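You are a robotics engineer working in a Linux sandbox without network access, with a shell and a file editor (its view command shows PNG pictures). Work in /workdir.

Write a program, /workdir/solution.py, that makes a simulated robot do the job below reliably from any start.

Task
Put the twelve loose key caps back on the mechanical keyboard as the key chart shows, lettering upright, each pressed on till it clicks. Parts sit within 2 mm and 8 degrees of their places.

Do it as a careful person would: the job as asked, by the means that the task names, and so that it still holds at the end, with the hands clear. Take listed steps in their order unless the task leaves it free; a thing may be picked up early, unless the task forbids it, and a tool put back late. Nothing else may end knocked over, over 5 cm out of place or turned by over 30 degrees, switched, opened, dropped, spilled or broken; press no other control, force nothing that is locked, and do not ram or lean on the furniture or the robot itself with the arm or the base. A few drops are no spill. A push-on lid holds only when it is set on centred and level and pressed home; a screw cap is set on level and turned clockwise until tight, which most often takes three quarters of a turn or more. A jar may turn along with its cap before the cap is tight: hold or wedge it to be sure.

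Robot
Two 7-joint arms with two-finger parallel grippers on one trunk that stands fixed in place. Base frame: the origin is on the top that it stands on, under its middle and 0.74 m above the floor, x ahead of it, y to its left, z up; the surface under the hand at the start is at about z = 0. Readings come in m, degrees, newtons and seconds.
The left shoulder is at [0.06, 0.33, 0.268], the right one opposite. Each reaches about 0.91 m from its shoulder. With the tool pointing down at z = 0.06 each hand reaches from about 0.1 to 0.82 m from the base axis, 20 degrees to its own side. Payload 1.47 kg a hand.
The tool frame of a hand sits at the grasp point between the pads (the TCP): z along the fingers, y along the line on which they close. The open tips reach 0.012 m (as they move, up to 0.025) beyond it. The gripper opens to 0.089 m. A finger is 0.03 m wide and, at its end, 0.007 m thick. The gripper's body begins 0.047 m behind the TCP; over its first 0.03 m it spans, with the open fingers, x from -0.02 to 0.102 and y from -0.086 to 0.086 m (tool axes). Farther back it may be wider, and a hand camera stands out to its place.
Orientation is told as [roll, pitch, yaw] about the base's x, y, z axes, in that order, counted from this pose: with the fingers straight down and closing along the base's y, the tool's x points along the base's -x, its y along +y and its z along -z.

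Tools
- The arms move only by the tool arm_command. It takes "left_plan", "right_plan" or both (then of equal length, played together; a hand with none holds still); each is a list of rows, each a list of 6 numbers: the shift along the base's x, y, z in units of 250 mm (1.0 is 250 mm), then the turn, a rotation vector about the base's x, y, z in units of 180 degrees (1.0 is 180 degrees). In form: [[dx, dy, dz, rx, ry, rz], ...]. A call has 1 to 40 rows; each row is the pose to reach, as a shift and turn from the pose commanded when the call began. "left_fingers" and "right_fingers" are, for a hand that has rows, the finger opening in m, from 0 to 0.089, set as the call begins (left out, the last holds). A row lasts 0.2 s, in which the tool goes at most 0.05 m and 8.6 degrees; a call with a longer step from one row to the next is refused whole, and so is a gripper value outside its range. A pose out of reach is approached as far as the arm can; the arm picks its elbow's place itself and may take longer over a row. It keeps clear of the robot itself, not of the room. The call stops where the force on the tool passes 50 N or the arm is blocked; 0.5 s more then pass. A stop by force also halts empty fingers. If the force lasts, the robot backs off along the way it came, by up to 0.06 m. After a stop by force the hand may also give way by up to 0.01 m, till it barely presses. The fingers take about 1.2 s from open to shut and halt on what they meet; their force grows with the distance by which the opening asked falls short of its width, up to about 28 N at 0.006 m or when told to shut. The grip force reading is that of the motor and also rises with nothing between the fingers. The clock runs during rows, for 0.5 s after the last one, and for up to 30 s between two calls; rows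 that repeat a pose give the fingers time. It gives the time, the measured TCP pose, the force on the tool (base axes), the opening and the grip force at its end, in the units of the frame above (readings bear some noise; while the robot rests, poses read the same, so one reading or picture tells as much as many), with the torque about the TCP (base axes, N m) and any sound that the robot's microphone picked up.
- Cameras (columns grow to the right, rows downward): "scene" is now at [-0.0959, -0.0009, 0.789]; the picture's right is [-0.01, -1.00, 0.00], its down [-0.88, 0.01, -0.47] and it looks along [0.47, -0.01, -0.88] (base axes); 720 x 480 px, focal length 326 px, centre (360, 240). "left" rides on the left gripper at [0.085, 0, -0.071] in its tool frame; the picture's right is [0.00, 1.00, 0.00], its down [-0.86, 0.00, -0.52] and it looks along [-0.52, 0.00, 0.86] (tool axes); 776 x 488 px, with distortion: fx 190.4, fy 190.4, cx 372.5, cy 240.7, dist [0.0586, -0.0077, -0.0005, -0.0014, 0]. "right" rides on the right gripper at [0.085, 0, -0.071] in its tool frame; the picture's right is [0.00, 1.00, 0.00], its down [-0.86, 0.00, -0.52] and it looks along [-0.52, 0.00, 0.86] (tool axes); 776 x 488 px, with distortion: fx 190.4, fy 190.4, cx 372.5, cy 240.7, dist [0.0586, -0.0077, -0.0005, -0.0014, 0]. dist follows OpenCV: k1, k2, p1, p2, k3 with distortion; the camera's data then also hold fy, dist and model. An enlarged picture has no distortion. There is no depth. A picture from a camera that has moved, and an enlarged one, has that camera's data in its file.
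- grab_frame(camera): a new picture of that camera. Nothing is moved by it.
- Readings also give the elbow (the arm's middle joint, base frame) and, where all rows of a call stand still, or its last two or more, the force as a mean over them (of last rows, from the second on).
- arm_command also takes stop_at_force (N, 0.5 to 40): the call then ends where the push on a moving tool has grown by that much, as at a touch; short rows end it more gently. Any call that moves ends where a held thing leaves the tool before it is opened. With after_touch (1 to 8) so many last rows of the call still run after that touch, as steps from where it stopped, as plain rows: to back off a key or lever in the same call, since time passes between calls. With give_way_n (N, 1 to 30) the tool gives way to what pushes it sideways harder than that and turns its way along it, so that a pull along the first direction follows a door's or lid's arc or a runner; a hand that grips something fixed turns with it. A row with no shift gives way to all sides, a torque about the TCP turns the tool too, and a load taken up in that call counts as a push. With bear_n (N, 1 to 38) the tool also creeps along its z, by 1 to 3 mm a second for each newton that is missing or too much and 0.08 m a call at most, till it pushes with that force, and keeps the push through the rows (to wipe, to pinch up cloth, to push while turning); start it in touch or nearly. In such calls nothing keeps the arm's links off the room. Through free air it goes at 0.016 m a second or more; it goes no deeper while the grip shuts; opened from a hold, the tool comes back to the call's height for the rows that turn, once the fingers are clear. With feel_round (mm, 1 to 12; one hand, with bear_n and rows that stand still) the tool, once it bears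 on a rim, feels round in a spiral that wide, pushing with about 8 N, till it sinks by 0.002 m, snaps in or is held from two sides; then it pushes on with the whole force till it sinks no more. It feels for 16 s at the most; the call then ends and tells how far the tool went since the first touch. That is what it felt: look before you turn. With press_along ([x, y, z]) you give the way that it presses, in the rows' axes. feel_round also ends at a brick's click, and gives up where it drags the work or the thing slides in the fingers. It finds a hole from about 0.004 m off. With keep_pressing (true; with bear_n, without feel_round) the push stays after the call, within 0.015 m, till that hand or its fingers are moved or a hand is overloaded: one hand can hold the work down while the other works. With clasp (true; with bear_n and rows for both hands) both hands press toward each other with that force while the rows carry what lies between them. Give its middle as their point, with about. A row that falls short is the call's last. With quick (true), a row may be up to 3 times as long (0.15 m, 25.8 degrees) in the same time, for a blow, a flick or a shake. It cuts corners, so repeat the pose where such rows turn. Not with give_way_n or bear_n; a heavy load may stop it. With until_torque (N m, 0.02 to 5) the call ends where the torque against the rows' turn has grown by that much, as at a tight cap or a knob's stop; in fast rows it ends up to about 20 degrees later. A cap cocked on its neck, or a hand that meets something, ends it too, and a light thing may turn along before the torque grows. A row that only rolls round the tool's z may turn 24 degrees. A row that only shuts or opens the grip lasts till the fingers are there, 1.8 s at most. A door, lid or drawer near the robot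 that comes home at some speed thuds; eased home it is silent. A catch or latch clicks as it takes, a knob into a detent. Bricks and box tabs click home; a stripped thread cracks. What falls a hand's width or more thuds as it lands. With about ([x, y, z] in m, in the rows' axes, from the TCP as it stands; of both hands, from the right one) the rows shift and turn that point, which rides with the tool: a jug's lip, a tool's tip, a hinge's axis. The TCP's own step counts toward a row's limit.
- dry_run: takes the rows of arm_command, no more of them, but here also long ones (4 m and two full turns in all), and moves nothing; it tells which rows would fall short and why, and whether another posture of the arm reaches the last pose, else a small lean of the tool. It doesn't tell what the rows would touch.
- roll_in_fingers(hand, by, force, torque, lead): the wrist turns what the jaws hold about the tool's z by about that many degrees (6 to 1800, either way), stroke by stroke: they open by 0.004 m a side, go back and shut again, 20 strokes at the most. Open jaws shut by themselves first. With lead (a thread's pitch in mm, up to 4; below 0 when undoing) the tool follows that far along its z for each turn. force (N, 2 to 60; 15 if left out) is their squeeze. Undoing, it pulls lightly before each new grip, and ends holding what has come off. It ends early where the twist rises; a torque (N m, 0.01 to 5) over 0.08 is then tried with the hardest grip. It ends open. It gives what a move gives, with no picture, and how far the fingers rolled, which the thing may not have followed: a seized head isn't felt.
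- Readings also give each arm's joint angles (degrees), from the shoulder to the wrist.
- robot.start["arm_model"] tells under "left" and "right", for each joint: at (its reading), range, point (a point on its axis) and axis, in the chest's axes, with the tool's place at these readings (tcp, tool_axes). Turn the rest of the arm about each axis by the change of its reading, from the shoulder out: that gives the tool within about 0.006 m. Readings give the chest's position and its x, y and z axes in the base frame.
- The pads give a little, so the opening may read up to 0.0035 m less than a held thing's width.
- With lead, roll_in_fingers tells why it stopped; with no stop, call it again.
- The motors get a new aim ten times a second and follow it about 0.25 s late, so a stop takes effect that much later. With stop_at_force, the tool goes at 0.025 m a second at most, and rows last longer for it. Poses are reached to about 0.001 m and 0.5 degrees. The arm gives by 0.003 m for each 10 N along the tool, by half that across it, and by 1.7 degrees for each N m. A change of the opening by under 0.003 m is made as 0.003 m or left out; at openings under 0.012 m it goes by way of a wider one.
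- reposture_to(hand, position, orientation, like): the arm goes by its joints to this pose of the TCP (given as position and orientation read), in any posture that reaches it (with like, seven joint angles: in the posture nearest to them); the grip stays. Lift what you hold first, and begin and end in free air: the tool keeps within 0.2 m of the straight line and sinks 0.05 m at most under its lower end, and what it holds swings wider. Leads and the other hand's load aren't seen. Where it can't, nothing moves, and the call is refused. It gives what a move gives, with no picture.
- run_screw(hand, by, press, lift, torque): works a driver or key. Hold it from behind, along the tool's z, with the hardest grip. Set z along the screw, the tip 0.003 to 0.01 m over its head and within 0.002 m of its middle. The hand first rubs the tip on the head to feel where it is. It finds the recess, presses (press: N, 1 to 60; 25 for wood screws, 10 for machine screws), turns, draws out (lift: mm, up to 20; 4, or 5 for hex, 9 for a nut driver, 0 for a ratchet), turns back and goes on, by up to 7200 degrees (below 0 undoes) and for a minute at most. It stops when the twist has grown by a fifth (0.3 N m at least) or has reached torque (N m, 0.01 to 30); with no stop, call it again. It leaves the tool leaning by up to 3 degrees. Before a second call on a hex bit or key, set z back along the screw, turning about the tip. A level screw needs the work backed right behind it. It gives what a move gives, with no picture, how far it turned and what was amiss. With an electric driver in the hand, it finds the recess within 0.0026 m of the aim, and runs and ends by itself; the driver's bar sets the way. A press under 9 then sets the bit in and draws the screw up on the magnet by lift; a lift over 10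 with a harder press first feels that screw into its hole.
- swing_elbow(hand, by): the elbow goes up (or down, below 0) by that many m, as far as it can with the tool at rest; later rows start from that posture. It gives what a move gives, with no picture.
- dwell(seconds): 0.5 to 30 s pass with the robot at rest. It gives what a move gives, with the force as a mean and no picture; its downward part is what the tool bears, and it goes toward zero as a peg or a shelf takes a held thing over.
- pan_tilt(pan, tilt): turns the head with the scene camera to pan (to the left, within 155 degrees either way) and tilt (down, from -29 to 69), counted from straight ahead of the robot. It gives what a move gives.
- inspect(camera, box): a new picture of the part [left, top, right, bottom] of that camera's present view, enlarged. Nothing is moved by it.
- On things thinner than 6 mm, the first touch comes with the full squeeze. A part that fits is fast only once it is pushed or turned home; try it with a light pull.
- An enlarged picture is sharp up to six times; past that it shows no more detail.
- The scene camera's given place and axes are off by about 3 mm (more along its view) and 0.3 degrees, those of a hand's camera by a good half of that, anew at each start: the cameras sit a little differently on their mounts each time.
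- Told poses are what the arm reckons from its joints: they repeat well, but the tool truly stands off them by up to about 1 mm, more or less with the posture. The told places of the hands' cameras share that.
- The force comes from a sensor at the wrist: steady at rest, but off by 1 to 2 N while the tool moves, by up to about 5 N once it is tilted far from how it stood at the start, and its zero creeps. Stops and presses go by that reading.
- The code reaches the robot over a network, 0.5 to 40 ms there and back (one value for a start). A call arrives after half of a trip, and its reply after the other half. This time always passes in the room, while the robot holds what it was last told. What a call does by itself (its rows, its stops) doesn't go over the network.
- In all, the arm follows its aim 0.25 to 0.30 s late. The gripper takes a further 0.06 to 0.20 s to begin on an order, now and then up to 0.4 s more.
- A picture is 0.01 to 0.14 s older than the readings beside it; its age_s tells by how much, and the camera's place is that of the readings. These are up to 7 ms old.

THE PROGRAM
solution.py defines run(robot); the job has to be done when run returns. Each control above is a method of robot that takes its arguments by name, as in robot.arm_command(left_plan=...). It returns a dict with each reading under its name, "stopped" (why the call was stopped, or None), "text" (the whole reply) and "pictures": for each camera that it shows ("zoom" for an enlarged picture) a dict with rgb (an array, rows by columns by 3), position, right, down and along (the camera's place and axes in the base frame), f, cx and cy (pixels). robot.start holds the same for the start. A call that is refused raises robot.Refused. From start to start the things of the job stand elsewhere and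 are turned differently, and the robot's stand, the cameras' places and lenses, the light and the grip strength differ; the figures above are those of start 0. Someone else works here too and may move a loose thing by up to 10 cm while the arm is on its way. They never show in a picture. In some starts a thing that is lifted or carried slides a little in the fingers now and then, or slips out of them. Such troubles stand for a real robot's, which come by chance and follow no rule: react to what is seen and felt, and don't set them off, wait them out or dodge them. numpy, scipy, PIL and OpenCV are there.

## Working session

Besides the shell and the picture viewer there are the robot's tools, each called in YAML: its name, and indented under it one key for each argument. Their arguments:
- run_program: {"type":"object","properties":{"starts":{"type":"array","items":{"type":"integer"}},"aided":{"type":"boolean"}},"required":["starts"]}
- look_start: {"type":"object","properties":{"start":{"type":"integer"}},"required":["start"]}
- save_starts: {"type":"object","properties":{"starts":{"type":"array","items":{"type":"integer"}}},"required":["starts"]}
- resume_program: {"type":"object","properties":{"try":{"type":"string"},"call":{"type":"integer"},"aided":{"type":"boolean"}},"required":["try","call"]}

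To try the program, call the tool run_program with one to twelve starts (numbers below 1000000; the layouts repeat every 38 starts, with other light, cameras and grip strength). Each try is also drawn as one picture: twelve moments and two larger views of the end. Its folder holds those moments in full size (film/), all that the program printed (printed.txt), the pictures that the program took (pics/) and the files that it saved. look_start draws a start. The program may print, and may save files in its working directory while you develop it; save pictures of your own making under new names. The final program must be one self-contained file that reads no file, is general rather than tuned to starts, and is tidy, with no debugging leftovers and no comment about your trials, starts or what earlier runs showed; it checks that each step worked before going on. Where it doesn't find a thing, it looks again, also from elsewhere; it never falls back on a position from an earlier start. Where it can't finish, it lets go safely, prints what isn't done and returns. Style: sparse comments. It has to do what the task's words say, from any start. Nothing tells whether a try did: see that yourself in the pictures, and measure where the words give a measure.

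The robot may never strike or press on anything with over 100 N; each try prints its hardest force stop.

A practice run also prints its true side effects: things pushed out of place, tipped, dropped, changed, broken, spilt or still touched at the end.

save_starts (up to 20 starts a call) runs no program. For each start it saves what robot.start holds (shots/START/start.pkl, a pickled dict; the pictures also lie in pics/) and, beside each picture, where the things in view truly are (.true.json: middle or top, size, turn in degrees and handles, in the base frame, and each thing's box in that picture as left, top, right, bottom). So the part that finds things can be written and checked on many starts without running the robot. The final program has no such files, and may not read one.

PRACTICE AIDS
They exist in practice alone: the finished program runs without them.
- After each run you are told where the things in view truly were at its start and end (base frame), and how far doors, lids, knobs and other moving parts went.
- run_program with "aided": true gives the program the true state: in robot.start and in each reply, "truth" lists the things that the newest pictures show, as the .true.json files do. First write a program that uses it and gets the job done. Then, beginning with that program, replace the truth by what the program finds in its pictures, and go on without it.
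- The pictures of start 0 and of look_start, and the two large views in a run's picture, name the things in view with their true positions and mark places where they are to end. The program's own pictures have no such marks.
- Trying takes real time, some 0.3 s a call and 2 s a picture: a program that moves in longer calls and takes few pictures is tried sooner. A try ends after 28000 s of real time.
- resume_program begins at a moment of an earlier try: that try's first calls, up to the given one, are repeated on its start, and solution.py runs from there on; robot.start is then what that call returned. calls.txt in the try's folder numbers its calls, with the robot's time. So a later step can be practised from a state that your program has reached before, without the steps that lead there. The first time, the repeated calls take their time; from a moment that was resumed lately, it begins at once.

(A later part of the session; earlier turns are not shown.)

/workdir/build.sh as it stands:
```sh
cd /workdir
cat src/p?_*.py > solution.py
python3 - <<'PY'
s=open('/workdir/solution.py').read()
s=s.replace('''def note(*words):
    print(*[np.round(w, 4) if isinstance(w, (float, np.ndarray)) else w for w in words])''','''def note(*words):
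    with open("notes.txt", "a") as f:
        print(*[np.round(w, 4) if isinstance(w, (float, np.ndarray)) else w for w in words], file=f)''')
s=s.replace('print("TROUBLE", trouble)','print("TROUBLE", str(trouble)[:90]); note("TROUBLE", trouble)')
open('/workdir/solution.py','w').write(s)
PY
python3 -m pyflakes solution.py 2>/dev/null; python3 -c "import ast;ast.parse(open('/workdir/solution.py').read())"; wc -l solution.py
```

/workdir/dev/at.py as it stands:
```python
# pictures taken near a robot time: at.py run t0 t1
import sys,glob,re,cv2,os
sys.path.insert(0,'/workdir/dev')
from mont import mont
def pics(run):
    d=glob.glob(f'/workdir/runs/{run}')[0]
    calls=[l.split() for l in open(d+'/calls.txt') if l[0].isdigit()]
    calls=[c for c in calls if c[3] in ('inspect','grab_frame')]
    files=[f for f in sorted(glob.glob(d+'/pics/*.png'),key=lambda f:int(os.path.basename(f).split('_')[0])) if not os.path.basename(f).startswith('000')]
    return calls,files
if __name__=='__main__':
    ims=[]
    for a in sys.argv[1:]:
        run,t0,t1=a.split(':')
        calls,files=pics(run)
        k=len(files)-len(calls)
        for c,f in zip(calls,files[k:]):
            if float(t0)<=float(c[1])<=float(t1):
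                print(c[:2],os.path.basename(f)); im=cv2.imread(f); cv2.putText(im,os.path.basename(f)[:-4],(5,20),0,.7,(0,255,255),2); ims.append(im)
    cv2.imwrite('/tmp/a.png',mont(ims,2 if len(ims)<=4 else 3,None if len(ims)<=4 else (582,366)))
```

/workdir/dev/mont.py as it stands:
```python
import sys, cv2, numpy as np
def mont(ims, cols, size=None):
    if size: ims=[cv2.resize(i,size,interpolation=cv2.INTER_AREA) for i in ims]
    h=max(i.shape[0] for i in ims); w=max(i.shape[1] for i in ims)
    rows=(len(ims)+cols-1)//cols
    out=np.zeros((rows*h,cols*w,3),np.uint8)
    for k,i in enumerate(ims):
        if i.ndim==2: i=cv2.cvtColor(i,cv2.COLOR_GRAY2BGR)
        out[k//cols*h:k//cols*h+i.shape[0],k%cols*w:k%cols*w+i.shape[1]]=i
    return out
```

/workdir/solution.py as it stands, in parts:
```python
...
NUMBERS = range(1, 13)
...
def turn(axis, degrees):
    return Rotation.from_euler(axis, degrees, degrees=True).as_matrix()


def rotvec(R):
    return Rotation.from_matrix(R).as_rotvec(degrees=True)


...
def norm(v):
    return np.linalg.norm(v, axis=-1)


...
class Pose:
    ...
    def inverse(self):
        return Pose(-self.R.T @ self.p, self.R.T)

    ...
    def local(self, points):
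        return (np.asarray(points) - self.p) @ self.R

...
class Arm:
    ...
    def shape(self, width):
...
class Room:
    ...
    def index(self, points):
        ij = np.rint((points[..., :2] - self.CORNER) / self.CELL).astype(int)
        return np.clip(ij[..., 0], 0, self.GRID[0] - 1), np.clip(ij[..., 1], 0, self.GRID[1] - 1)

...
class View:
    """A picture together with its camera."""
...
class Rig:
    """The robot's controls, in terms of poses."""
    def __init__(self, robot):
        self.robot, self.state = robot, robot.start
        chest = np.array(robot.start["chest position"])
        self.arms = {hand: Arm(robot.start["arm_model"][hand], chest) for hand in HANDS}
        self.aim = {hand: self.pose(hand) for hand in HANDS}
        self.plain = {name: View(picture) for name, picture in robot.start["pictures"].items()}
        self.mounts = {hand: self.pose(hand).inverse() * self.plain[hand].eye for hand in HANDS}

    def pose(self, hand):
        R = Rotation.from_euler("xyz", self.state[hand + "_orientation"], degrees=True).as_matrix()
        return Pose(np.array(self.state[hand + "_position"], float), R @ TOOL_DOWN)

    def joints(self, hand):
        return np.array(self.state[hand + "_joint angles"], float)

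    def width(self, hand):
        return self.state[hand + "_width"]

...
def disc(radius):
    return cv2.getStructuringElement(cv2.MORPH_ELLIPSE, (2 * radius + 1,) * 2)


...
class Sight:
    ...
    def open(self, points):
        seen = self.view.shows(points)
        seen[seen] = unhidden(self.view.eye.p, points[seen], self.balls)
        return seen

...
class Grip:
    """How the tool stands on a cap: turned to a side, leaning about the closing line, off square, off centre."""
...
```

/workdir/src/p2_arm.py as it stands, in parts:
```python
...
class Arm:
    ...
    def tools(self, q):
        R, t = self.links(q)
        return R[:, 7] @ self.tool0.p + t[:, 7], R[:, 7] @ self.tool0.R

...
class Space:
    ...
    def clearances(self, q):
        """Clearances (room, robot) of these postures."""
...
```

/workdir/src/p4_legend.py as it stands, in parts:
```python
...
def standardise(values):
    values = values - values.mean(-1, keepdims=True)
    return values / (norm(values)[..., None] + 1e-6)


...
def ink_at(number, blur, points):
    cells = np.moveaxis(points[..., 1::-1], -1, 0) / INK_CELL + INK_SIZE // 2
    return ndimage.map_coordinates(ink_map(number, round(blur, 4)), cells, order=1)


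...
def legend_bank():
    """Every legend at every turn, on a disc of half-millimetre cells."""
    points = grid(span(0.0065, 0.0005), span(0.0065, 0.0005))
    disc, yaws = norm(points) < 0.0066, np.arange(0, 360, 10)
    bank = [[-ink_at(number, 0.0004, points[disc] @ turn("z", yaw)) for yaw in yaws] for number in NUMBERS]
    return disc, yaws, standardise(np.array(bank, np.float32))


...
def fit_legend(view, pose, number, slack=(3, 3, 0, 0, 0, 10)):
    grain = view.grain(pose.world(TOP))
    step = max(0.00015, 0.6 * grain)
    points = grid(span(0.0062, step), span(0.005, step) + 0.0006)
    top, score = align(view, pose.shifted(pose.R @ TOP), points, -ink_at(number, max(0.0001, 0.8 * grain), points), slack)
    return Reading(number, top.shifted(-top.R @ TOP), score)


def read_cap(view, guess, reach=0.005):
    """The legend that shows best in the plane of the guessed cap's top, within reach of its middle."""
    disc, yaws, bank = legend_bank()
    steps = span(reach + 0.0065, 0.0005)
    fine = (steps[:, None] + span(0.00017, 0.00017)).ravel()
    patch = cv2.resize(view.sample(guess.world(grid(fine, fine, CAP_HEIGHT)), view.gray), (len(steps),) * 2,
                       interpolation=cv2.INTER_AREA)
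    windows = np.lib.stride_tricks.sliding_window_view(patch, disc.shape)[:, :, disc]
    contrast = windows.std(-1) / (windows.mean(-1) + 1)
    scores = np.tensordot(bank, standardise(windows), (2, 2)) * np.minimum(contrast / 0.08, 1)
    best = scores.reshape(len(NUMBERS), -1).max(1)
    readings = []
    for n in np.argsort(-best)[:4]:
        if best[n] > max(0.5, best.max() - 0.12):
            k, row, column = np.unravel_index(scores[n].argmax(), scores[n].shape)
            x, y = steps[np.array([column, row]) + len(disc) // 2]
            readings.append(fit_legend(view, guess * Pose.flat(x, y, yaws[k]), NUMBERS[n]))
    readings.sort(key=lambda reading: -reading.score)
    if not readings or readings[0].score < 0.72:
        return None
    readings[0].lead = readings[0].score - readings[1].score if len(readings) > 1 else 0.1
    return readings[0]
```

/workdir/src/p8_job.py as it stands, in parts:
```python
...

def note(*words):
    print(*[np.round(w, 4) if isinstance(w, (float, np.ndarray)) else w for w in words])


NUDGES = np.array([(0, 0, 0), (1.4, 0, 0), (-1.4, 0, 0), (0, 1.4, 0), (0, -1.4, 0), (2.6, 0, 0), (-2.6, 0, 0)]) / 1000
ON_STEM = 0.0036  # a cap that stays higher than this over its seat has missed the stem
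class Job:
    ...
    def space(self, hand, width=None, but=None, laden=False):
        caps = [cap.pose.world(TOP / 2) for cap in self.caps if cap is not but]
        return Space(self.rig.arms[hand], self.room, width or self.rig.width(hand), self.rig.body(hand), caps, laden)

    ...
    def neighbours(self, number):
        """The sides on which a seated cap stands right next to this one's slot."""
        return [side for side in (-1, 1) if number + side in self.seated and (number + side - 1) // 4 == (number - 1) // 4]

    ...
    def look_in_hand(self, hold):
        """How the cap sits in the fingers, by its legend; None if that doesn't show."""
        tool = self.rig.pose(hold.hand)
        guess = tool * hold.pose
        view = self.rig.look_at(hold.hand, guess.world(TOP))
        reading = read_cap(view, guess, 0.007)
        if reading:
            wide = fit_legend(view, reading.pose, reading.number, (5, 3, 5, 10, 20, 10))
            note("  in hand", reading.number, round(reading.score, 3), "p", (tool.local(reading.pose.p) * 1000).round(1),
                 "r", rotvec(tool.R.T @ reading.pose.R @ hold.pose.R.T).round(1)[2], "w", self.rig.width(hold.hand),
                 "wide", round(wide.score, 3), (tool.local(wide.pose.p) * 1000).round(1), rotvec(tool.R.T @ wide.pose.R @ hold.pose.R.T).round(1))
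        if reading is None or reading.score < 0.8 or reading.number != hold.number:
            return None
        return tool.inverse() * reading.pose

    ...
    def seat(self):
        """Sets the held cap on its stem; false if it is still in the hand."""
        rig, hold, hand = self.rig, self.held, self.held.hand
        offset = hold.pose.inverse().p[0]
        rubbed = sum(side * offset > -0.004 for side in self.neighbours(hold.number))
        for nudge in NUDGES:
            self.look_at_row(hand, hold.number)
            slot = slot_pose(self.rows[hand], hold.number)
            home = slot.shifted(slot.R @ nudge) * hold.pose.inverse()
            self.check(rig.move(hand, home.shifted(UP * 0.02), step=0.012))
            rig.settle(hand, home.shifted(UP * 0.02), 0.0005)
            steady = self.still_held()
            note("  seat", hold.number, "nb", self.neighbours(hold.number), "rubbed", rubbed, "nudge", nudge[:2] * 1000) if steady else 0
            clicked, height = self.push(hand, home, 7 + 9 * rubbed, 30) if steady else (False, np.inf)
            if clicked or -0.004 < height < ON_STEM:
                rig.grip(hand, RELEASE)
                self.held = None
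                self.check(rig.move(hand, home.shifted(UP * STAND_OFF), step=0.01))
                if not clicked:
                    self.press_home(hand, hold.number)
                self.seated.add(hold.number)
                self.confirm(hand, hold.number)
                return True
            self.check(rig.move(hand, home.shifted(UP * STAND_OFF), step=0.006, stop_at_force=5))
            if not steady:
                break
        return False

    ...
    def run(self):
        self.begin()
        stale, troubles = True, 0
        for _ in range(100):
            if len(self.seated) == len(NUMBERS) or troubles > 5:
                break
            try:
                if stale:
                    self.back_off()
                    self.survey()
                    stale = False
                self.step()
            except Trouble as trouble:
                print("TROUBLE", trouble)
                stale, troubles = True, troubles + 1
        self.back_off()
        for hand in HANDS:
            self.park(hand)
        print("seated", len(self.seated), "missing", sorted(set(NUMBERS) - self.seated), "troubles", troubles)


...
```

```bash
cd /workdir && cat > dev/harness.py <<'EOF'


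# ======== practice harness
import pickle, base64, zlib, time
np.set_printoptions(precision=4, suppress=True, linewidth=250)
CALLS = [0]; SERIAL = [0]


def note(*words):
    with open("notes.txt", "a") as f:
        print(*[np.round(w, 4) if isinstance(w, (float, np.ndarray)) else w for w in words], file=f)


class Counting:
    def __init__(self, robot):
        self._r, self.start, self.Refused = robot, robot.start, robot.Refused

    def __getattr__(self, name):
        f = getattr(self._r, name)

        def call(**k):
            r = f(**k)
            CALLS[0] += 1
            return r
        return call


def freeze(x, memo):
    if type(x).__name__ in globals() and type(x) is globals()[type(x).__name__] and hasattr(x, "__dict__") and not isinstance(x, dict):
        if id(x) not in memo:
            memo[id(x)] = d = {"__class__": type(x).__name__}
            d.update({k: freeze(v, memo) for k, v in x.__dict__.items() if k not in ("robot", "gray", "shapes") and not (k == "rgb" and not KEEP_RGB[0])})
        return memo[id(x)]
    if type(x) is dict:
        return {k: freeze(v, memo) for k, v in x.items() if k not in ("pictures", "truth")}
    if type(x) in (list, tuple):
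        return type(x)(freeze(v, memo) for v in x)
    return x


def thaw(x, memo):
    if type(x) is dict and "__class__" in x:
        if id(x) not in memo:
            memo[id(x)] = o = object.__new__(globals()[x["__class__"]])
            o.__dict__.update({k: thaw(v, memo) for k, v in x.items() if k != "__class__"})
            if x["__class__"] == "Arm":
                o.shapes = {}
        return memo[id(x)]
    if type(x) is dict:
        return {k: thaw(v, memo) for k, v in x.items()}
    if type(x) in (list, tuple):
        return type(x)(thaw(v, memo) for v in x)
    return x


KEEP_RGB = [False]


def dump(name, x, rgb=False):
    KEEP_RGB[0] = rgb
    with open(name, "ab") as f:
        pickle.dump(zlib.compress(pickle.dumps(freeze(x, {})), 1), f)


_placed, _read_cap, _step, _reposture, _back_off = Rig.placed, read_cap, Job.step, Rig.reposture, Job.back_off


def placed(self, name, view):
    SERIAL[0] += 1
    view.serial, view.call, view.name = SERIAL[0], CALLS[0], name
    view = _placed(self, name, view)
    dump("views.pkl", view)
    return view


def read_cap(view, guess, reach=0.005):
    r = _read_cap(view, guess, reach)
    dump("reads.pkl", (view, guess, reach, r))
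    return r


def step(self):
    note("@", CALLS[0], "t", self.rig.state["t"])
    dump("states.pkl", (CALLS[0], self))
    return _step(self)


def back_off(self):
    note("@", CALLS[0], "t", self.rig.state["t"], "back off")
    dump("states.pkl", (CALLS[0], self))
    return _back_off(self)


def reposture(self, hand, q, goal):
    try:
        return _reposture(self, hand, q, goal)
    except Trouble:
        note("  REFUSED @", CALLS[0], hand, self.joints(hand).tolist(), q.round(1).tolist(), self.width(hand))
        raise


Rig.placed, Job.step, Rig.reposture, Job.back_off = placed, step, reposture, back_off
RESUME = None


def run(robot):
    robot = Counting(robot)
    if RESUME:
        CALLS[0], job = thaw(pickle.loads(zlib.decompress(base64.b64decode(RESUME))), {})
        job.rig.robot = robot
        job.begin = lambda: None
    else:
        job = Job(robot)
    (experiment if "experiment" in globals() else Job.run)(job)
EOF
cat > dev/build.py <<'EOF'
# build.py [exp=file] [resume=RUN:CALL] [final]
import sys,glob,re,pickle,zlib,base64,ast
a=dict(x.split('=') if '=' in x else (x,1) for x in sys.argv[1:])
s=''.join(open(p).read() for p in sorted(glob.glob('/workdir/src/p?_*.py')))
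if 'final' in a:
    t=ast.parse(s); L=s.split('\n')
    for n in ast.walk(t):
        if isinstance(n,ast.Expr) and isinstance(n.value,ast.Call) and getattr(n.value.func,'id','')=='note':
            for i in range(n.lineno-1,n.end_lineno): L[i]=None
    s='\n'.join(l for l in L if l is not None)
else:
    s=s.replace('print(trouble)','print("TROUBLE", str(trouble)[:80]); note("TROUBLE", trouble)')
    s+=open('/workdir/dev/harness.py').read()
    if 'exp' in a: s+='\n\n'+open('/workdir/dev/'+a['exp']).read()
    if 'resume' in a:
        run,call=a['resume'].split(':'); f=open(glob.glob(f'/workdir/runs/{run}/states.pkl')[0],'rb'); got=None
        try:
            while True:
                z=pickle.load(f)
                if pickle.loads(zlib.decompress(z))[0]==int(call): got=z
        except EOFError: pass
        s=s.replace('RESUME = None',f'RESUME = {base64.b64encode(got)!r}')
ast.parse(s); open('/workdir/solution.py','w').write(s); print(s.count('\n'),'lines')
EOF
echo 'python3 /workdir/dev/build.py "$@"' > build.sh
cat > dev/load.py <<'EOF'
import pickle,glob,json,sys,os,zlib
sys.path.insert(0,'/workdir/dev')
exec(''.join(open(p).read() for p in sorted(glob.glob('/workdir/src/p?_*.py'))))
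_h=open('/workdir/dev/harness.py').read()
exec(_h[_h.index('def freeze'):_h.index('KEEP_RGB = [')])
import time
from mont import mont
np.set_printoptions(precision=4,suppress=True,linewidth=200)
def note(*a): pass
def views(run):
    out=[]
    for e in pickle.load(open(glob.glob(f'/workdir/runs/{run}*/log.pkl')[0],'rb')):
        v=View.__new__(View); v.rgb=e['rgb']; v.eye=Pose(*e['eye']); v.focal=e['focal']; v.centre=e['centre']; v.lens=e['lens']; v.size=np.array(v.rgb.shape[1::-1])
        v.tag=e['tag']; v.hand=e['hand']; v.tool=e['tool'] and Pose(*e['tool']); v.width=e['width']; out.append(v)
    return out
def save(name,im): cv2.imwrite(name,im[...,::-1] if im.ndim==3 else im)
def pic(run,n,kind='zoom'):
    base=glob.glob(f'/workdir/runs/{run}*/pics/{n:03d}_{kind}.png')[0]
    d=json.load(open(base[:-3]+'json')); d['rgb']=cv2.imread(base)[...,::-1]
    return View(d)
def records(run,name):
    f=open(glob.glob(f'/workdir/runs/{run}/{name}.pkl')[0],'rb'); out=[]
    try:
        while True: out.append(thaw(pickle.loads(zlib.decompress(pickle.load(f))),{}))
    except EOFError: return out
_files={}
def fill(run,v):
    import at
    if run not in _files:
        calls,files=at.pics(run); _files[run]=dict(zip([int(c[0]) for c in calls][::-1],files[::-1]))
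    v.file=_files[run][v.call]; v.rgb=np.ascontiguousarray(cv2.imread(v.file)[...,::-1]); return v
EOF
python3 - <<'EOF'
p='/workdir/src/p8_job.py'
s=open(p).read()
s=s.replace('''def note(*words):
    print(*[np.round(w, 4) if isinstance(w, (float, np.ndarray)) else w for w in words])


''','').replace('print("TROUBLE", trouble)','print(trouble)')
s=s.replace('''            note("  seat", hold.number, "nb", self.neighbours(hold.number), "rubbed", rubbed, "nudge", nudge[:2] * 1000) if steady else 0
''','''            note("  seat", hold.number, "nb", self.neighbours(hold.number), "rubbed", rubbed, "nudge", nudge[:2] * 1000, steady)
''')
s=s.replace('''            wide = fit_legend(view, reading.pose, reading.number, (5, 3, 5, 10, 20, 10))
''','').replace('''self.rig.width(hold.hand),
                 "wide", round(wide.score, 3), (tool.local(wide.pose.p) * 1000).round(1), rotvec(tool.R.T @ wide.pose.R @ hold.pose.R.T).round(1))''','self.rig.width(hold.hand))')
s=s.replace('''        if reading:
            note("  in hand", reading.number, round(reading.score, 3), "p", (tool.local(reading.pose.p) * 1000).round(1),
                 "r", rotvec(tool.R.T @ reading.pose.R @ hold.pose.R.T).round(1)[2], "w", self.rig.width(hold.hand))
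''','''        note("  in hand", *([reading.number, round(reading.score, 3), "p", (tool.local(reading.pose.p) * 1000).round(1),
             "r", rotvec(tool.R.T @ reading.pose.R @ hold.pose.R.T).round(1)[2]] if reading else []), "w", self.rig.width(hold.hand))
''')
open(p,'w').write(s)
p='/workdir/src/p4_legend.py'
s=open(p).read()
old=s[s.index("    windows = np.lib.stride_tricks"):s.index("    best = scores.reshape")]
new='''    ink = 1 - patch / (cv2.morphologyEx(patch, cv2.MORPH_CLOSE, disc(3)) + 3)
    windows = np.lib.stride_tricks.sliding_window_view(ink, inside.shape)[:, :, inside]
    scores = np.tensordot(bank, standardise(windows), (2, 2)) * np.minimum(windows.std(-1) / 0.06, 1)
'''
s=s.replace(old,new)
s=s.replace("disc, yaws, bank = legend_bank()","inside, yaws, bank = legend_bank()").replace("len(disc) // 2","len(inside) // 2")
s=s.replace('''    disc, yaws = norm(points) < 0.0066, np.arange(0, 360, 10)
    bank = [[-ink_at(number, 0.0004, points[disc] @ turn("z", yaw)) for yaw in yaws] for number in NUMBERS]
    return disc, yaws,''','''    inside, yaws = norm(points) < 0.0066, np.arange(0, 360, 10)
    bank = [[ink_at(number, 0.0004, points[inside] @ turn("z", yaw)) for yaw in yaws] for number in NUMBERS]
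    return inside, yaws,''')
open(p,'w').write(s)
EOF
cat > dev/h1.py <<'EOF'
exec(open('/workdir/dev/load.py').read())
for run,n,side in (('015',38,180),('016',41,180),('018_start33',448,0),('018_start37',456,0)):
    v=pic(run,n)
    mount=Pose(np.array([.08193,.00124,-.0687]),Rotation.from_matrix(np.c_[[0,1,0],[-.86,0,-.52],[-.52,0,.86]]).as_matrix())
    tool=v.eye*mount.inverse()
    g=tool*Grip(side).tool().inverse()
    r=read_cap(v,g,0.012); print(r and (r.number,r.score,r.lead))
EOF
python3 dev/h1.py; sh build.sh
```

```text
(1, np.float64(0.9646789122125758), 0.1)
(1, np.float64(0.8686932402744958), 0.1)
(6, np.float64(0.8967463406870967), np.float64(0.07826829812445757))
(9, np.float64(0.888597512642993), np.float64(0.11102289006529176))
1607 lines
```

run_program:
  starts: [33,5,34,8]
  aided: true

```text
start 33: the program ran to its end; ended at 588 s after 527 calls; force stops 0; side effects: none; picture: runs/019_start33/film.png
truly, at the start (base frame, m): key cap middle [0.303, 0.304, 0.006], turned -70.0 degrees; key cap middle [0.231, 0.324, 0.006], turned -149.0 degrees; key cap middle [0.244, -0.367, 0.006], turned 84.0 degrees; key cap middle [0.238, -0.229, 0.006], turned -57.0 degrees; key cap middle [0.068, 0.075, 0.006], turned 107.0 degrees; key cap middle [0.232, 0.468, 0.006], turned -76.0 degrees; key cap middle [0.103, -0.054, 0.006], turned 139.0 degrees; key cap middle [0.007, 0.099, 0.006], turned 46.0 degrees; key cap middle [0.358, 0.11, 0.006], turned 161.0 degrees; key cap middle [0.341, -0.249, 0.006], turned -131.0 degrees; key cap middle [0.359, 0.028, 0.006], turned -72.0 degrees; key chart middle [0.482, 0.069, 0.089], turned -90.0 degrees; mechanical keyboard middle [0.23, 0.05, 0.018], turned -90.0 degrees
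truly, at the end (base frame, m): key cap middle [0.285, 0.176, 0.03], turned -90.0 degrees; key cap middle [0.285, 0.157, 0.03], turned -90.0 degrees; key cap middle [0.285, 0.138, 0.03], turned -90.0 degrees; key cap middle [0.285, 0.119, 0.03], turned -90.0 degrees; key cap middle [0.285, 0.091, 0.03], turned -90.0 degrees; key cap middle [0.285, 0.072, 0.03], turned -90.0 degrees; key cap middle [0.285, 0.053, 0.03], turned -90.0 degrees; key cap middle [0.285, 0.034, 0.03], turned -90.0 degrees; key cap middle [0.285, 0.005, 0.03], turned -90.0 degrees; key cap middle [0.285, -0.014, 0.03], turned -90.0 degrees; key cap middle [0.285, -0.033, 0.03], turned -90.0 degrees; key cap middle [0.285, -0.052, 0.03], turned -89.0 degrees
TROUBLE the left arm finds no way: it found no way there; nothing moved
TROUBLE the left arm finds no way: it found no way there; nothing moved
seated 12 missing [] troubles 2

start 5: the program crashed; ended at 399 s after 367 calls; force stops 1, the hardest at 66 N; side effects: key cap is still touched; picture: runs/019_start5/film.png
truly, at the start (base frame, m): key cap middle [0.168, 0.29, 0.006], turned 165.0 degrees; key cap middle [0.263, -0.256, 0.006], turned -90.0 degrees; key cap middle [0.02, -0.227, 0.006], turned 100.0 degrees; key cap middle [0.031, -0.087, 0.006], turned -98.0 degrees; key cap middle [0.403, 0.301, 0.006], turned 43.0 degrees; key cap middle [0.322, -0.04, 0.006], turned -109.0 degrees; key cap middle [-0.009, 0.245, 0.006], turned 7.0 degrees; key cap middle [0.04, 0.255, 0.006], turned 96.0 degrees; key cap middle [0.329, 0.157, 0.006], turned 169.0 degrees; key cap middle [0.143, -0.282, 0.006], turned -145.0 degrees; key cap middle [0.28, -0.115, 0.006], turned -141.0 degrees; key chart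 middle [0.44, 0.042, 0.089], turned -88.0 degrees; mechanical keyboard middle [0.18, 0.05, 0.018], turned -90.0 degrees; colour ink cartridge middle [0.221, 0.749, 0.11], turned -90.0 degrees; inkjet printer middle [0.24, 0.76, 0.063], turned -90.0 degrees
truly, at the end (base frame, m): key cap middle [0.235, 0.176, 0.03], turned -90.0 degrees; key cap middle [0.235, 0.157, 0.03], turned -89.0 degrees; key cap middle [0.467, -0.236, 0.142], turned -150.0 degrees; key cap middle [0.02, -0.227, 0.006], turned 100.0 degrees; key cap middle [0.031, -0.087, 0.006], turned -98.0 degrees; key cap middle [0.235, 0.071, 0.03], turned -90.0 degrees; key cap middle [0.235, 0.052, 0.03], turned -90.0 degrees; key cap middle [-0.009, 0.245, 0.006], turned 7.0 degrees; key cap middle [0.04, 0.255, 0.006], turned 96.0 degrees; key cap middle [0.235, -0.014, 0.03], turned -91.0 degrees; key cap middle [0.235, -0.033, 0.03], turned -90.0 degrees; key cap middle [0.235, -0.053, 0.03], turned -90.0 degrees; key chart middle [0.44, 0.042, 0.089], turned -88.0 degrees; mechanical keyboard middle [0.18, 0.05, 0.018], turned -90.0 degrees
TROUBLE F2 is not between the fingers
TROUBLE the right arm finds no way: it found no way there; nothing moved
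TROUBLE the right arm finds no way: it found no way there; nothing moved
TROUBLE the right arm finds no way: it found no way there; nothing moved
TROUBLE the right arm finds no way: it found no way there; nothing moved
TROUBLE the right arm finds no way: it found no way there; nothing moved
Traceback (most recent call last):
  File "solution.py", line 1607, in run
    (experiment if "experiment" in globals() else Job.run)(job)
    ~~~~~~~~~~~~~~~~~~~~~~~~~~~~~~~~~~~~~~~~~~~~~~~~~~~~~~^^^^^
  File "solution.py", line 1488, in run
    self.park(hand)
    ~~~~~~~~~^^^^^^
  File "solution.py", line 1102, in park
    self.travel(hand, PARK * self.rig.arms[hand].sign)
    ~~~~~~~~~~~^^^^^^^^^^^^^^^^^^^^^^^^^^^^^^^^^^^^^^^
  File "solution.py", line 1097, in travel
    self.check(rig.reposture(hand, leg, goal if goal and leg is legs[-1] else arm.tool(leg)))
               ~~~~~~~~~~~~~^^^^^^^^^^^^^^^^^^^^^^^^^^^^^^^^^^^^^^^^^^^^^^^^^^^^^^^^^^^^^^^^
  File "solution.py", line 1589, in reposture
    return _reposture(self, hand, q, goal)
  File "solution.py", line 555, in reposture
    raise Trouble(f"the {hand} arm finds no way: {refusal}") from None
<run_path>.Trouble: the right arm finds no way: it found no way there; nothing moved

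start 34: the program crashed; ended at 393 s after 371 calls; force stops 0; side effects: key cap is still touched; picture: runs/019_start34/film.png
truly, at the start (base frame, m): key cap middle [0.158, 0.17, 0.006], turned 42.0 degrees; key cap middle [0.087, 0.076, 0.006], turned 1.0 degrees; key cap middle [0.187, -0.448, 0.006], turned -89.0 degrees; key cap middle [0.222, -0.486, 0.006], turned 3.0 degrees; key cap middle [0.048, -0.402, 0.006], turned -92.0 degrees; key cap middle [0.304, 0.166, 0.006], turned 64.0 degrees; key cap middle [0.269, -0.417, 0.006], turned -20.0 degrees; key cap middle [0.092, -0.071, 0.006], turned 29.0 degrees; key cap middle [0.245, 0.114, 0.006], turned 90.0 degrees; key cap middle [0.331, 0.055, 0.006], turned 145.0 degrees; key cap middle [0.313, -0.507, 0.006], turned -120.0 degrees; key cap middle [0.351, -0.23, 0.006], turned 130.0 degrees; key chart middle [0.474, -0.165, 0.089], turned -89.0 degrees; mechanical keyboard middle [0.23, -0.15, 0.018], turned -90.0 degrees
truly, at the end (base frame, m): key cap middle [0.285, -0.024, 0.03], turned -90.0 degrees; key cap middle [0.285, -0.043, 0.03], turned -89.0 degrees; key cap middle [0.187, -0.448, 0.006], turned -89.0 degrees; key cap middle [0.222, -0.486, 0.006], turned 3.0 degrees; key cap middle [0.285, -0.128, 0.03], turned -90.0 degrees; key cap middle [0.285, -0.147, 0.03], turned -90.0 degrees; key cap middle [0.311, 0.094, 0.238], turned -4.0 degrees; key cap middle [0.285, -0.195, 0.03], turned -90.0 degrees; key cap middle [0.285, -0.214, 0.03], turned -90.0 degrees; key cap middle [0.285, -0.233, 0.03], turned -90.0 degrees; key cap middle [0.285, -0.252, 0.03], turned -90.0 degrees; mechanical keyboard middle [0.23, -0.15, 0.018], turned -90.0 degrees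; key chart middle [0.474, -0.165, 0.089], turned -89.0 degrees
TROUBLE F12 is not between the fingers
TROUBLE the right arm finds no way: it found no way there; nothing moved
TROUBLE the right arm finds no way: it found no way there; nothing moved
TROUBLE the right arm finds no way: it found no way there; nothing moved
TROUBLE the right arm finds no way: it found no way there; nothing moved
TROUBLE the right arm finds no way: it found no way there; nothing moved
Traceback (most recent call last):
  File "solution.py", line 1607, in run
    (experiment if "experiment" in globals() else Job.run)(job)
    ~~~~~~~~~~~~~~~~~~~~~~~~~~~~~~~~~~~~~~~~~~~~~~~~~~~~~~^^^^^
  File "solution.py", line 1488, in run
    self.park(hand)
    ~~~~~~~~~^^^^^^
  File "solution.py", line 1102, in park
    self.travel(hand, PARK * self.rig.arms[hand].sign)
    ~~~~~~~~~~~^^^^^^^^^^^^^^^^^^^^^^^^^^^^^^^^^^^^^^^
  File "solution.py", line 1097, in travel
    self.check(rig.reposture(hand, leg, goal if goal and leg is legs[-1] else arm.tool(leg)))
               ~~~~~~~~~~~~~^^^^^^^^^^^^^^^^^^^^^^^^^^^^^^^^^^^^^^^^^^^^^^^^^^^^^^^^^^^^^^^^
  File "solution.py", line 1589, in reposture
    return _reposture(self, hand, q, goal)
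  File "solution.py", line 555, in reposture
    raise Trouble(f"the {hand} arm finds no way: {refusal}") from None
<run_path>.Trouble: the right arm finds no way: it found no way there; nothing moved

start 8: the program crashed; ended at 272 s after 256 calls; force stops 0; side effects: key cap is still touched; picture: runs/019_start8/film.png
truly, at the start (base frame, m): key cap middle [0.183, 0.305, 0.006], turned -109.0 degrees; key cap middle [0.332, 0.27, 0.006], turned 52.0 degrees; key cap middle [0.193, -0.316, 0.006], turned -157.0 degrees; key cap middle [0.139, -0.171, 0.006], turned 129.0 degrees; key cap middle [-0.041, -0.064, 0.006], turned 140.0 degrees; key cap middle [0.287, 0.431, 0.006], turned 146.0 degrees; key cap middle [0.161, -0.215, 0.006], turned -128.0 degrees; key cap middle [0.016, 0.084, 0.006], turned -118.0 degrees; key cap middle [0.186, 0.373, 0.006], turned 71.0 degrees; key cap middle [0.342, 0.209, 0.006], turned 105.0 degrees; key cap middle [0.295, -0.194, 0.006], turned -160.0 degrees; key cap middle [0.319, -0.261, 0.006], turned 166.0 degrees; key chart middle [0.457, 0.126, 0.089], turned -91.0 degrees; mechanical keyboard middle [0.23, 0.05, 0.018], turned -90.0 degrees
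truly, at the end (base frame, m): key cap middle [0.33, 0.429, 0.11], turned -124.0 degrees; key cap middle [0.285, 0.158, 0.03], turned -89.0 degrees; key cap middle [0.193, -0.316, 0.006], turned -157.0 degrees; key cap middle [0.139, -0.171, 0.006], turned 129.0 degrees; key cap middle [-0.041, -0.064, 0.006], turned 140.0 degrees; key cap middle [0.285, 0.072, 0.03], turned -90.0 degrees; key cap middle [0.285, 0.053, 0.03], turned -90.0 degrees; key cap middle [0.016, 0.084, 0.006], turned -118.0 degrees; key cap middle [0.186, 0.373, 0.006], turned 71.0 degrees; key cap middle [0.285, -0.014, 0.03], turned -90.0 degrees; key cap middle [0.285, -0.033, 0.03], turned -90.0 degrees; key cap middle [0.285, -0.052, 0.03], turned -90.0 degrees; colour ink cartridge middle [0.271, 0.749, 0.11], turned -90.0 degrees; key chart middle [0.457, 0.126, 0.089], turned -91.0 degrees; clogged print head middle [0.266, 0.76, 0.095], turned -90.0 degrees; inkjet printer middle [0.29, 0.76, 0.063], turned -90.0 degrees
TROUBLE the left arm finds no way: it found no way there; nothing moved
TROUBLE the left arm finds no way: it found no way there; nothing moved
TROUBLE the left arm finds no way: it found no way there; nothing moved
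TROUBLE the left arm finds no way: it found no way there; nothing moved
TROUBLE the left arm finds no way: it found no way there; nothing moved
TROUBLE the left arm finds no way: it found no way there; nothing moved
Traceback (most recent call last):
  File "solution.py", line 1607, in run
    (experiment if "experiment" in globals() else Job.run)(job)
    ~~~~~~~~~~~~~~~~~~~~~~~~~~~~~~~~~~~~~~~~~~~~~~~~~~~~~~^^^^^
  File "solution.py", line 1488, in run
    self.park(hand)
    ~~~~~~~~~^^^^^^
  File "solution.py", line 1102, in park
    self.travel(hand, PARK * self.rig.arms[hand].sign)
    ~~~~~~~~~~~^^^^^^^^^^^^^^^^^^^^^^^^^^^^^^^^^^^^^^^
  File "solution.py", line 1097, in travel
    self.check(rig.reposture(hand, leg, goal if goal and leg is legs[-1] else arm.tool(leg)))
               ~~~~~~~~~~~~~^^^^^^^^^^^^^^^^^^^^^^^^^^^^^^^^^^^^^^^^^^^^^^^^^^^^^^^^^^^^^^^^
  File "solution.py", line 1589, in reposture
    return _reposture(self, hand, q, goal)
  File "solution.py", line 555, in reposture
    raise Trouble(f"the {hand} arm finds no way: {refusal}") from None
<run_path>.Trouble: the left arm finds no way: it found no way there; nothing moved
```

```bash
cd /workdir; grep -h REFUSED runs/019_*/notes.txt | sort -u | cut -c1-200; grep -h -E "^F[0-9]+ " runs/019_*/notes.txt | grep -v "lean=0, skew=0" | cut -c1-170
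```

```text
  REFUSED @ 235 left [-9.1, -41.2, 14.0, 139.9, -89.0, -15.8, 92.2] [-64.0, -23.2, 51.4, 161.9, -149.3, -37.1, 80.5] 0.0297
  REFUSED @ 248 left [68.6, 30.7, -111.4, 153.7, -120.0, -43.1, -43.4] [47.2, 6.4, -77.0, 152.0, -68.5, 4.5, -82.4] 0.0167
  REFUSED @ 249 left [73.4, 37.9, -120.4, 152.0, -124.4, -52.8, -39.9] [48.0, -11.5, -60.1, 125.5, -81.6, 41.1, -38.5] 0.0167
  REFUSED @ 361 right [0.6, -13.0, -6.6, 153.6, -102.7, -13.0, 73.0] [18.8, -14.8, -0.4, 168.7, -65.8, 26.2, 124.8] 0.0163
  REFUSED @ 361 right [0.6, -13.0, -6.6, 153.6, -102.7, -13.0, 73.0] [22.3, -18.2, -5.3, 129.1, -56.1, 43.9, 41.2] 0.0163
  REFUSED @ 365 right [40.1, -8.6, 6.7, 128.5, -138.6, -19.9, -80.5] [30.1, -11.4, 5.0, 115.1, -104.0, 16.3, -60.4] 0.016
  REFUSED @ 365 right [40.1, -8.6, 6.7, 128.5, -138.6, -19.9, -80.5] [41.8, 11.1, 29.1, 136.7, -29.6, 27.4, -113.7] 0.016
  REFUSED @ 471 left [36.0, 30.5, -48.5, 142.8, 8.6, 81.5, 157.9] [6.2, 11.3, -17.5, 139.2, 4.4, 97.9, 9.3] 0.0172
F3 [ 0.2372 -0.3722  0.    ] 84 Grip(side=0, lean=12, skew=0, offset=0) left [ 59.  53.  23.  71. -18.  48. -13.] 0 0.0492
F7 [ 0.0968 -0.0571  0.    ] 139 Grip(side=180, lean=44, skew=0, offset=0) right [  36.   22.  -12.  154. -116.  -50.    2.] 31 0.0403
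F6 [0.2264 0.4683 0.    ] -76 Grip(side=270, lean=-12, skew=0, offset=0) left [-13. -24. -25. 166. -19.  49.  -7.] 24 0.0616
F5 [0.0613 0.0734 0.    ] 107 Grip(side=180, lean=-12, skew=-15, offset=0) right [ 65.  14.  25. 128.  -8.  52.   4.] 184 0.0143
F9 [0.1318 0.3956 0.    ] -173 Grip(side=180, lean=64, skew=0, offset=0) left [ 35.  31. -48. 142.   9.  81. 158.] 146 0.0227
F12 [ 0.3805 -0.1641  0.    ] 116 Grip(side=270, lean=0, skew=-15, offset=0) right [  27.   -3.    0.  151.    0.   33. -163.] 67 0.1257
F2 [0.0887 0.0793 0.    ] 0 Grip(side=270, lean=-12, skew=0, offset=0) right [ 62.  15.  25. 126.  -9.  52.   3.] 99 0.0286
F8 [ 0.0929 -0.0688  0.    ] 29 Grip(side=90, lean=-12, skew=0, offset=0) right [  49.   -3.   17.  151. -156.  -27.  -75.] 133 0.0235
F11 [ 0.1444 -0.2837  0.    ] -145 Grip(side=180, lean=54, skew=15, offset=0) right [  6.  53.  45. 128. 151. -75.  33.] 145 0.0216
F6 [0.404  0.3008 0.    ] 43 Grip(side=270, lean=-12, skew=0, offset=0) left [  3. -11.  -1. 162.  22.  22. 114.] 34 0.0996
F2 [0.1689 0.2897 0.    ] 165 Grip(side=90, lean=24, skew=15, offset=0) left [ 18.   5.  44. 156. 160. -44.  -9.] 120 0.0254
F2 [ 0.1689  0.2897 -0.    ] 165 Grip(side=0, lean=-12, skew=0, offset=0) right [56. 43. 25. 86. -6. 53. 94.] 71 0.0333
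F3 [ 0.2646 -0.2572  0.    ] -90 Grip(side=0, lean=12, skew=0, offset=0) right [   8.   -3.  -12.  153. -159.  -33.   67.] 0 0.0983
F1 [0.1805 0.305  0.    ] -109 Grip(side=180, lean=24, skew=-15, offset=0) left [  15.    6.  -44.  155. -158.  -44.    8.] 76 0.0327
```

```bash
cd /workdir && cat > dev/r1.py <<'EOF'
exec(open('/workdir/dev/load.py').read())
import re
for d in sorted(glob.glob('/workdir/runs/019_*')):
    run=os.path.basename(d); S=records(run,'states')
    for l in sorted(set(x for x in open(d+'/notes.txt') if 'REFUSED' in x)):
        m=re.match(r'  REFUSED @ (\d+) (\w+) (\[.*?\]) (\[.*?\])',l); n,h,a,b=int(m[1]),m[2],np.array(eval(m[3])),np.array(eval(m[4]))
        job=[s for s in S if s[0]>=n][0][1]; arm=job.rig.arms[h]
        Q=np.linspace(a,b,21); p,R=arm.tools(Q); sp=job.space(h); r,c=sp.clearances(Q)
        print(run,n,h,'dev',norm(p-np.linspace(p[0],p[-1],21)).max().round(3),'z',p[[0,-1],2].round(3),p[:,2].min().round(3),'self',c[[0,-1]].round(3),c.min().round(3),'tilt',np.degrees(np.arccos(-R[:,2,2]))[::5].round(),'room',r.min().round(3))
print(arm.low,arm.high,arm.sign)
EOF
python3 dev/r1.py; grep -B12 -A3 "F2 is not" runs/019_start5/notes.txt | cut -c1-220; grep -B6 -A3 "F12 is not" runs/019_start34/notes.txt | cut -c1-200
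```

```text
019_start33 235 left dev 0.102 z [0.486 0.071] 0.071 self [0.148 0.066] 0.066 tilt [79. 61. 41. 21.  0.] room 0.027
019_start33 471 left dev 0.014 z [0.047 0.124] 0.047 self [0.061 0.069] 0.059 tilt [64. 66. 68. 68. 68.] room 0.029
019_start34 365 right dev 0.044 z [0.256 0.497] 0.256 self [0.168 0.187] 0.168 tilt [46. 57. 67. 75. 81.] room 0.112
019_start34 365 right dev 0.094 z [0.256 0.07 ] 0.07 self [0.168 0.045] 0.045 tilt [46. 50. 46. 32. 12.] room 0.051
019_start5 361 right dev 0.028 z [0.162 0.055] 0.055 self [0.121 0.079] 0.079 tilt [39. 36. 32. 29. 28.] room 0.02
019_start5 361 right dev 0.056 z [0.162 0.367] 0.162 self [0.121 0.166] 0.121 tilt [39. 47. 52. 54. 51.] room 0.021
019_start8 248 left dev 0.032 z [0.095 0.067] 0.067 self [0.05  0.046] 0.034 tilt [14. 21. 26. 28. 27.] room 0.032
019_start8 249 left dev 0.102 z [0.134 0.313] 0.116 self [0.05  0.138] 0.05 tilt [14. 26. 40. 51. 56.] room 0.04
[-175. -116. -175.   -3. -175.  -95. -175.] [175. 118. 175. 181. 175. 178. 175.] [-1.  1. -1.  1. -1.  1. -1.]
  row [2, 3, 4, 5, 6] [ 4.3  1.5 -0.6] -0.6 -90.26
  row [2, 3, 4, 5, 6] [ 0.   0.3 -0.4] -0.9 -90.14
  in hand 6 0.981 p [-5.5 -0.1 30.2] r -0.2 w 0.016
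  seat 6 nb [1] rubbed 0 nudge [0. 0.] True
  push True 9.0:0 7.8:0 5.6:0 4.5:0 3.6:0 1.8:1 0.9:4 xy [0.1 0.2] F [-0.3  1.6  3.7] 0.016
  on slot 6 0.990 [ 0.5  0.1 -0. ] -0.3
@ 265 t 287.1
F2 [0.1689 0.2897 0.    ] 165 Grip(side=90, lean=24, skew=15, offset=0) left [ 18.   5.  44. 156. 160. -44.  -9.] 120 0.0254
  travel left 2 3 off 7.1 t 294.4
  examine 2 0.986 0.133 [-0.7  0.6  0. ] -0.1
  gripped 0.0 22.5 [-0.1 -5.7 12.9]
  in hand w 0.0
TROUBLE F2 is not between the fingers
@ 280 t 303.6 back off
  travel left 2 3 off 0.3 t 314.5
survey 0.7076 [0.1761 0.0484 0.    ] -89.9993 0.9626 [(0, 0.0), (2, 0.99), (3, 0.99), (4, 0.99), (5, 0.99), (8, 0.99), (9, 0.99)]
@ 21 t 11.9
F12 [ 0.353 -0.229  0.   ] 130 Grip(side=180, lean=0, skew=0, offset=-0.0) left [  41.   45.   29.   84.  -24.   57. -154.] 0 0.1613
  travel left 2 2 off 1.3 t 19.5
  examine 12 0.979 0.154 [-2.7 -0.7  0. ] 0.4
  gripped 0.0 21.4 [-0.2  0.2  0.1]
  in hand w 0.0
TROUBLE F12 is not between the fingers
@ 28 t 23.8 back off
  travel left 2 3 off 2.1 t 33.8
survey 0.8357 [ 0.2317 -0.1489  0.    ] -89.7206 0.9361 [(0, 0.0), (0, 0.0), (1, 1.0), (2, 1.0), (3, 1.01), (4, 1.01), (5, 0.98), (6, 0.98), (7, 0.98), (8, 1.01), (9, 0.98), (10, 0.96), (11, 0.99), (1
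```

```bash
cd /workdir && cat > dev/x1.py <<'EOF'
def experiment(job):
    rig=job.rig; h='right'; arm=rig.arms[h]
    def attempt(q,tag):
        q0=rig.joints(h); t=rig.state['t']
        try:
            st=_reposture(rig,h,q,arm.tool(q)); print(tag,'ok',q0.round(),'->',q.round(),'got',(rig.joints(h)-q).round(),round(rig.state['t']-t,1),st); return True
        except Trouble as e:
            print(tag,'NO',q0.round(),'->',q.round()); return False
    goal=np.array([22.3, -18.2, -5.3, 129.1, -56.1, 43.9, 41.2])
    for k in range(6):
        a=rig.joints(h)
        for f in (1,.75,.5,.25,.12,.05):
            if attempt(a+f*(goal-a),f): break
        if f==1: break
    print(rig.state['text'][:600])
EOF
grep "^@" runs/019_start5/notes.txt | tail -7 | tr '\n' ';'; sh build.sh exp=x1.py resume=019_start5:361
```

```text
@ 345 t 374.1;@ 360 t 394.9;@ 361 t 397.2 back off;@ 361 t 397.2 back off;@ 361 t 397.2 back off;@ 361 t 397.2 back off;@ 361 t 397.2 back off;1624 lines
```

resume_program:
  try: "019_start5"
  call: 361
  aided: true

```text
start 5: the program ran to its end; ended at 400 s after 4 calls; force stops 0; side effects: key cap is still touched; picture: runs/020_start5/film.png
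truly, at the start (base frame, m): key cap middle [0.168, 0.29, 0.006], turned 165.0 degrees; key cap middle [0.263, -0.256, 0.006], turned -90.0 degrees; key cap middle [0.02, -0.227, 0.006], turned 100.0 degrees; key cap middle [0.031, -0.087, 0.006], turned -98.0 degrees; key cap middle [0.403, 0.301, 0.006], turned 43.0 degrees; key cap middle [0.322, -0.04, 0.006], turned -109.0 degrees; key cap middle [-0.009, 0.245, 0.006], turned 7.0 degrees; key cap middle [0.04, 0.255, 0.006], turned 96.0 degrees; key cap middle [0.329, 0.157, 0.006], turned 169.0 degrees; key cap middle [0.143, -0.282, 0.006], turned -145.0 degrees; key cap middle [0.28, -0.115, 0.006], turned -141.0 degrees; key chart middle [0.44, 0.042, 0.089], turned -88.0 degrees; mechanical keyboard middle [0.18, 0.05, 0.018], turned -90.0 degrees; colour ink cartridge middle [0.221, 0.749, 0.11], turned -90.0 degrees; inkjet printer middle [0.24, 0.76, 0.063], turned -90.0 degrees
truly, at the end (base frame, m): key cap middle [0.235, 0.176, 0.03], turned -90.0 degrees; key cap middle [0.235, 0.157, 0.031], turned -87.0 degrees; key cap middle [0.581, -0.287, 0.35], turned -165.0 degrees; key cap middle [0.02, -0.227, 0.006], turned 100.0 degrees; key cap middle [0.031, -0.087, 0.006], turned -98.0 degrees; key cap middle [0.235, 0.071, 0.03], turned -90.0 degrees; key cap middle [0.235, 0.052, 0.03], turned -90.0 degrees; key cap middle [-0.009, 0.245, 0.006], turned 7.0 degrees; key cap middle [0.04, 0.255, 0.006], turned 96.0 degrees; key cap middle [0.235, -0.014, 0.03], turned -91.0 degrees; key cap middle [0.235, -0.034, 0.03], turned -90.0 degrees; key cap middle [0.235, -0.053, 0.03], turned -90.0 degrees
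1 NO [   1.  -13.   -7.  154. -103.  -13.   73.] -> [ 22. -18.  -5. 129. -56.  44.  41.]
0.75 NO [   1.  -13.   -7.  154. -103.  -13.   73.] -> [ 17. -17.  -6. 135. -68.  30.  49.]
0.5 ok [   1.  -13.   -7.  154. -103.  -13.   73.] -> [ 11. -16.  -6. 141. -79.  15.  57.] got [-2.  0.  1. -0. -0. -0.  0.] 1.1 None
1 ok [ 10. -16.  -5. 141. -80.  15.  58.] -> [ 22. -18.  -5. 129. -56.  44.  41.] got [-2.  0.  1. -0.  0. -0. -0.] 1.4 None
t: 399.7
left_position: [0.3208, 0.3295, 0.5741]
left_orientation: [-0.2, 0.1, -179.9]
left_force: [0.4, 0.1, -0.3]
left_ft_torque: [-0.02, 0.05, -0.01]
left_width: 0.0301
left_grasp_force: 0.0
left_joint angles: [-0.9, -20.2, 0.7, 75.3, 0.1, 124.8, -0.1]
left_elbow: [0.0078, 0.3291, 0.5609]
right_position: [0.5659, -0.2776, 0.3667]
right_orientation: [36.9, 37.4, -158.0]
right_force: [0.1, 0.4, -0.3]
right_ft_torque: [-0.05, -0.02, -0.1]
right_width: 0.0163
right_grasp_force: 28.3
right_joint angles: [20.8, -18.1, -4.0, 129.0, -55.7, 43.7, 40.9]
right_elbow: [0.023, -0.348, 0.563]
chest posit
```

```bash
cd /workdir && grep -E "push|put down" runs/019_start5/notes.txt | cut -c1-200; sed -n 264,282p runs/019_start5/calls.txt | tr '\n' ';'; cat runs/019_start5/printed.txt | head -3; ls runs/019_start5; python3 dev/at.py 019_start5:294:303
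```

```text
  push True 9.1:0 8.0:0 6.9:0 4.8:0 3.8:0 1.6:0 1.1:2 0.8:5 -0.2:6 xy [0.2 0.3] F [-0.1 -2.5  6.3] 0.016
  push True 9.8:0 7.6:1 6.4:0 5.5:0 3.5:0 2.6:0 0.9:1 -0.4:5 xy [-0.3 -0.8] F [-1.  -3.8  4.6] 0.016
  push True 9.7:0 7.4:0 6.6:0 4.4:0 3.6:-0 2.1:-0 2.1:5 1.7:5 1.7:8 1.7:11 -0.3:9 xy [ 0.2 -0.6] F [-0.7 -3.6  9. ] 0.016
  put down [ 0.32 -0.19  0.  ] -90.0 [0.4 0.2 0.3] True
  push True 9.6:0 7.2:0 6.3:0 4.2:0 3.0:-0 1.6:0 1.5:2 0.3:5 xy [-0.3  0.1] F [-2.1 -1.9  5.3] 0.016
  push True 9.1:0 6.9:0 5.7:0 4.6:0 2.5:1 1.7:1 0.5:4 xy [-0.2  0.1] F [-0.8 -0.4  3.5] 0.016
  put down [0.38 0.32 0.  ] -30.0 [ 0.1 -0.1 -0.1] True
  push True 9.0:0 7.8:0 5.6:0 4.5:0 3.6:0 1.8:1 0.9:4 xy [0.1 0.2] F [-0.3  1.6  3.7] 0.016
  put down [0.26 0.29 0.  ] 120.0 [-0.   0.3  0.2] False
  push True 9.1:0 7.7:0 6.5:-0 4.1:0 3.3:0 2.2:0 1.9:3 -0.3:3 xy [ 0.2 -0.5] F [ 1.  -1.5  2.9] 0.016
264 287.1 s arm_command;265 287.1 s inspect;266 288.9 s arm_command;267 291.2 s reposture_to;268 293.4 s reposture_to;269 294.4 s reposture_to;270 294.4 s inspect;271 295.6 s arm_command;272 296.5 s arm_command;273 297.5 s arm_command;274 298.4 s arm_command;275 299.2 s arm_command;276 299.9 s arm_command;277 300.7 s arm_command;278 301.4 s arm_command;279 303.6 s arm_command;280 303.6 s inspect;281 305.8 s arm_command;282 307.9 s arm_command;TROUBLE F2 is not between the fingers
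TROUBLE the right arm finds no way: it found no way there; nothing moved
TROUBLE the right arm finds no way: it found no way there; nothing moved
calls.txt
film
film.png
notes.txt
pics
printed.txt
reads.pkl
solution.py
states.pkl
views.pkl
['270', '294.4'] 305_zoom.png
```

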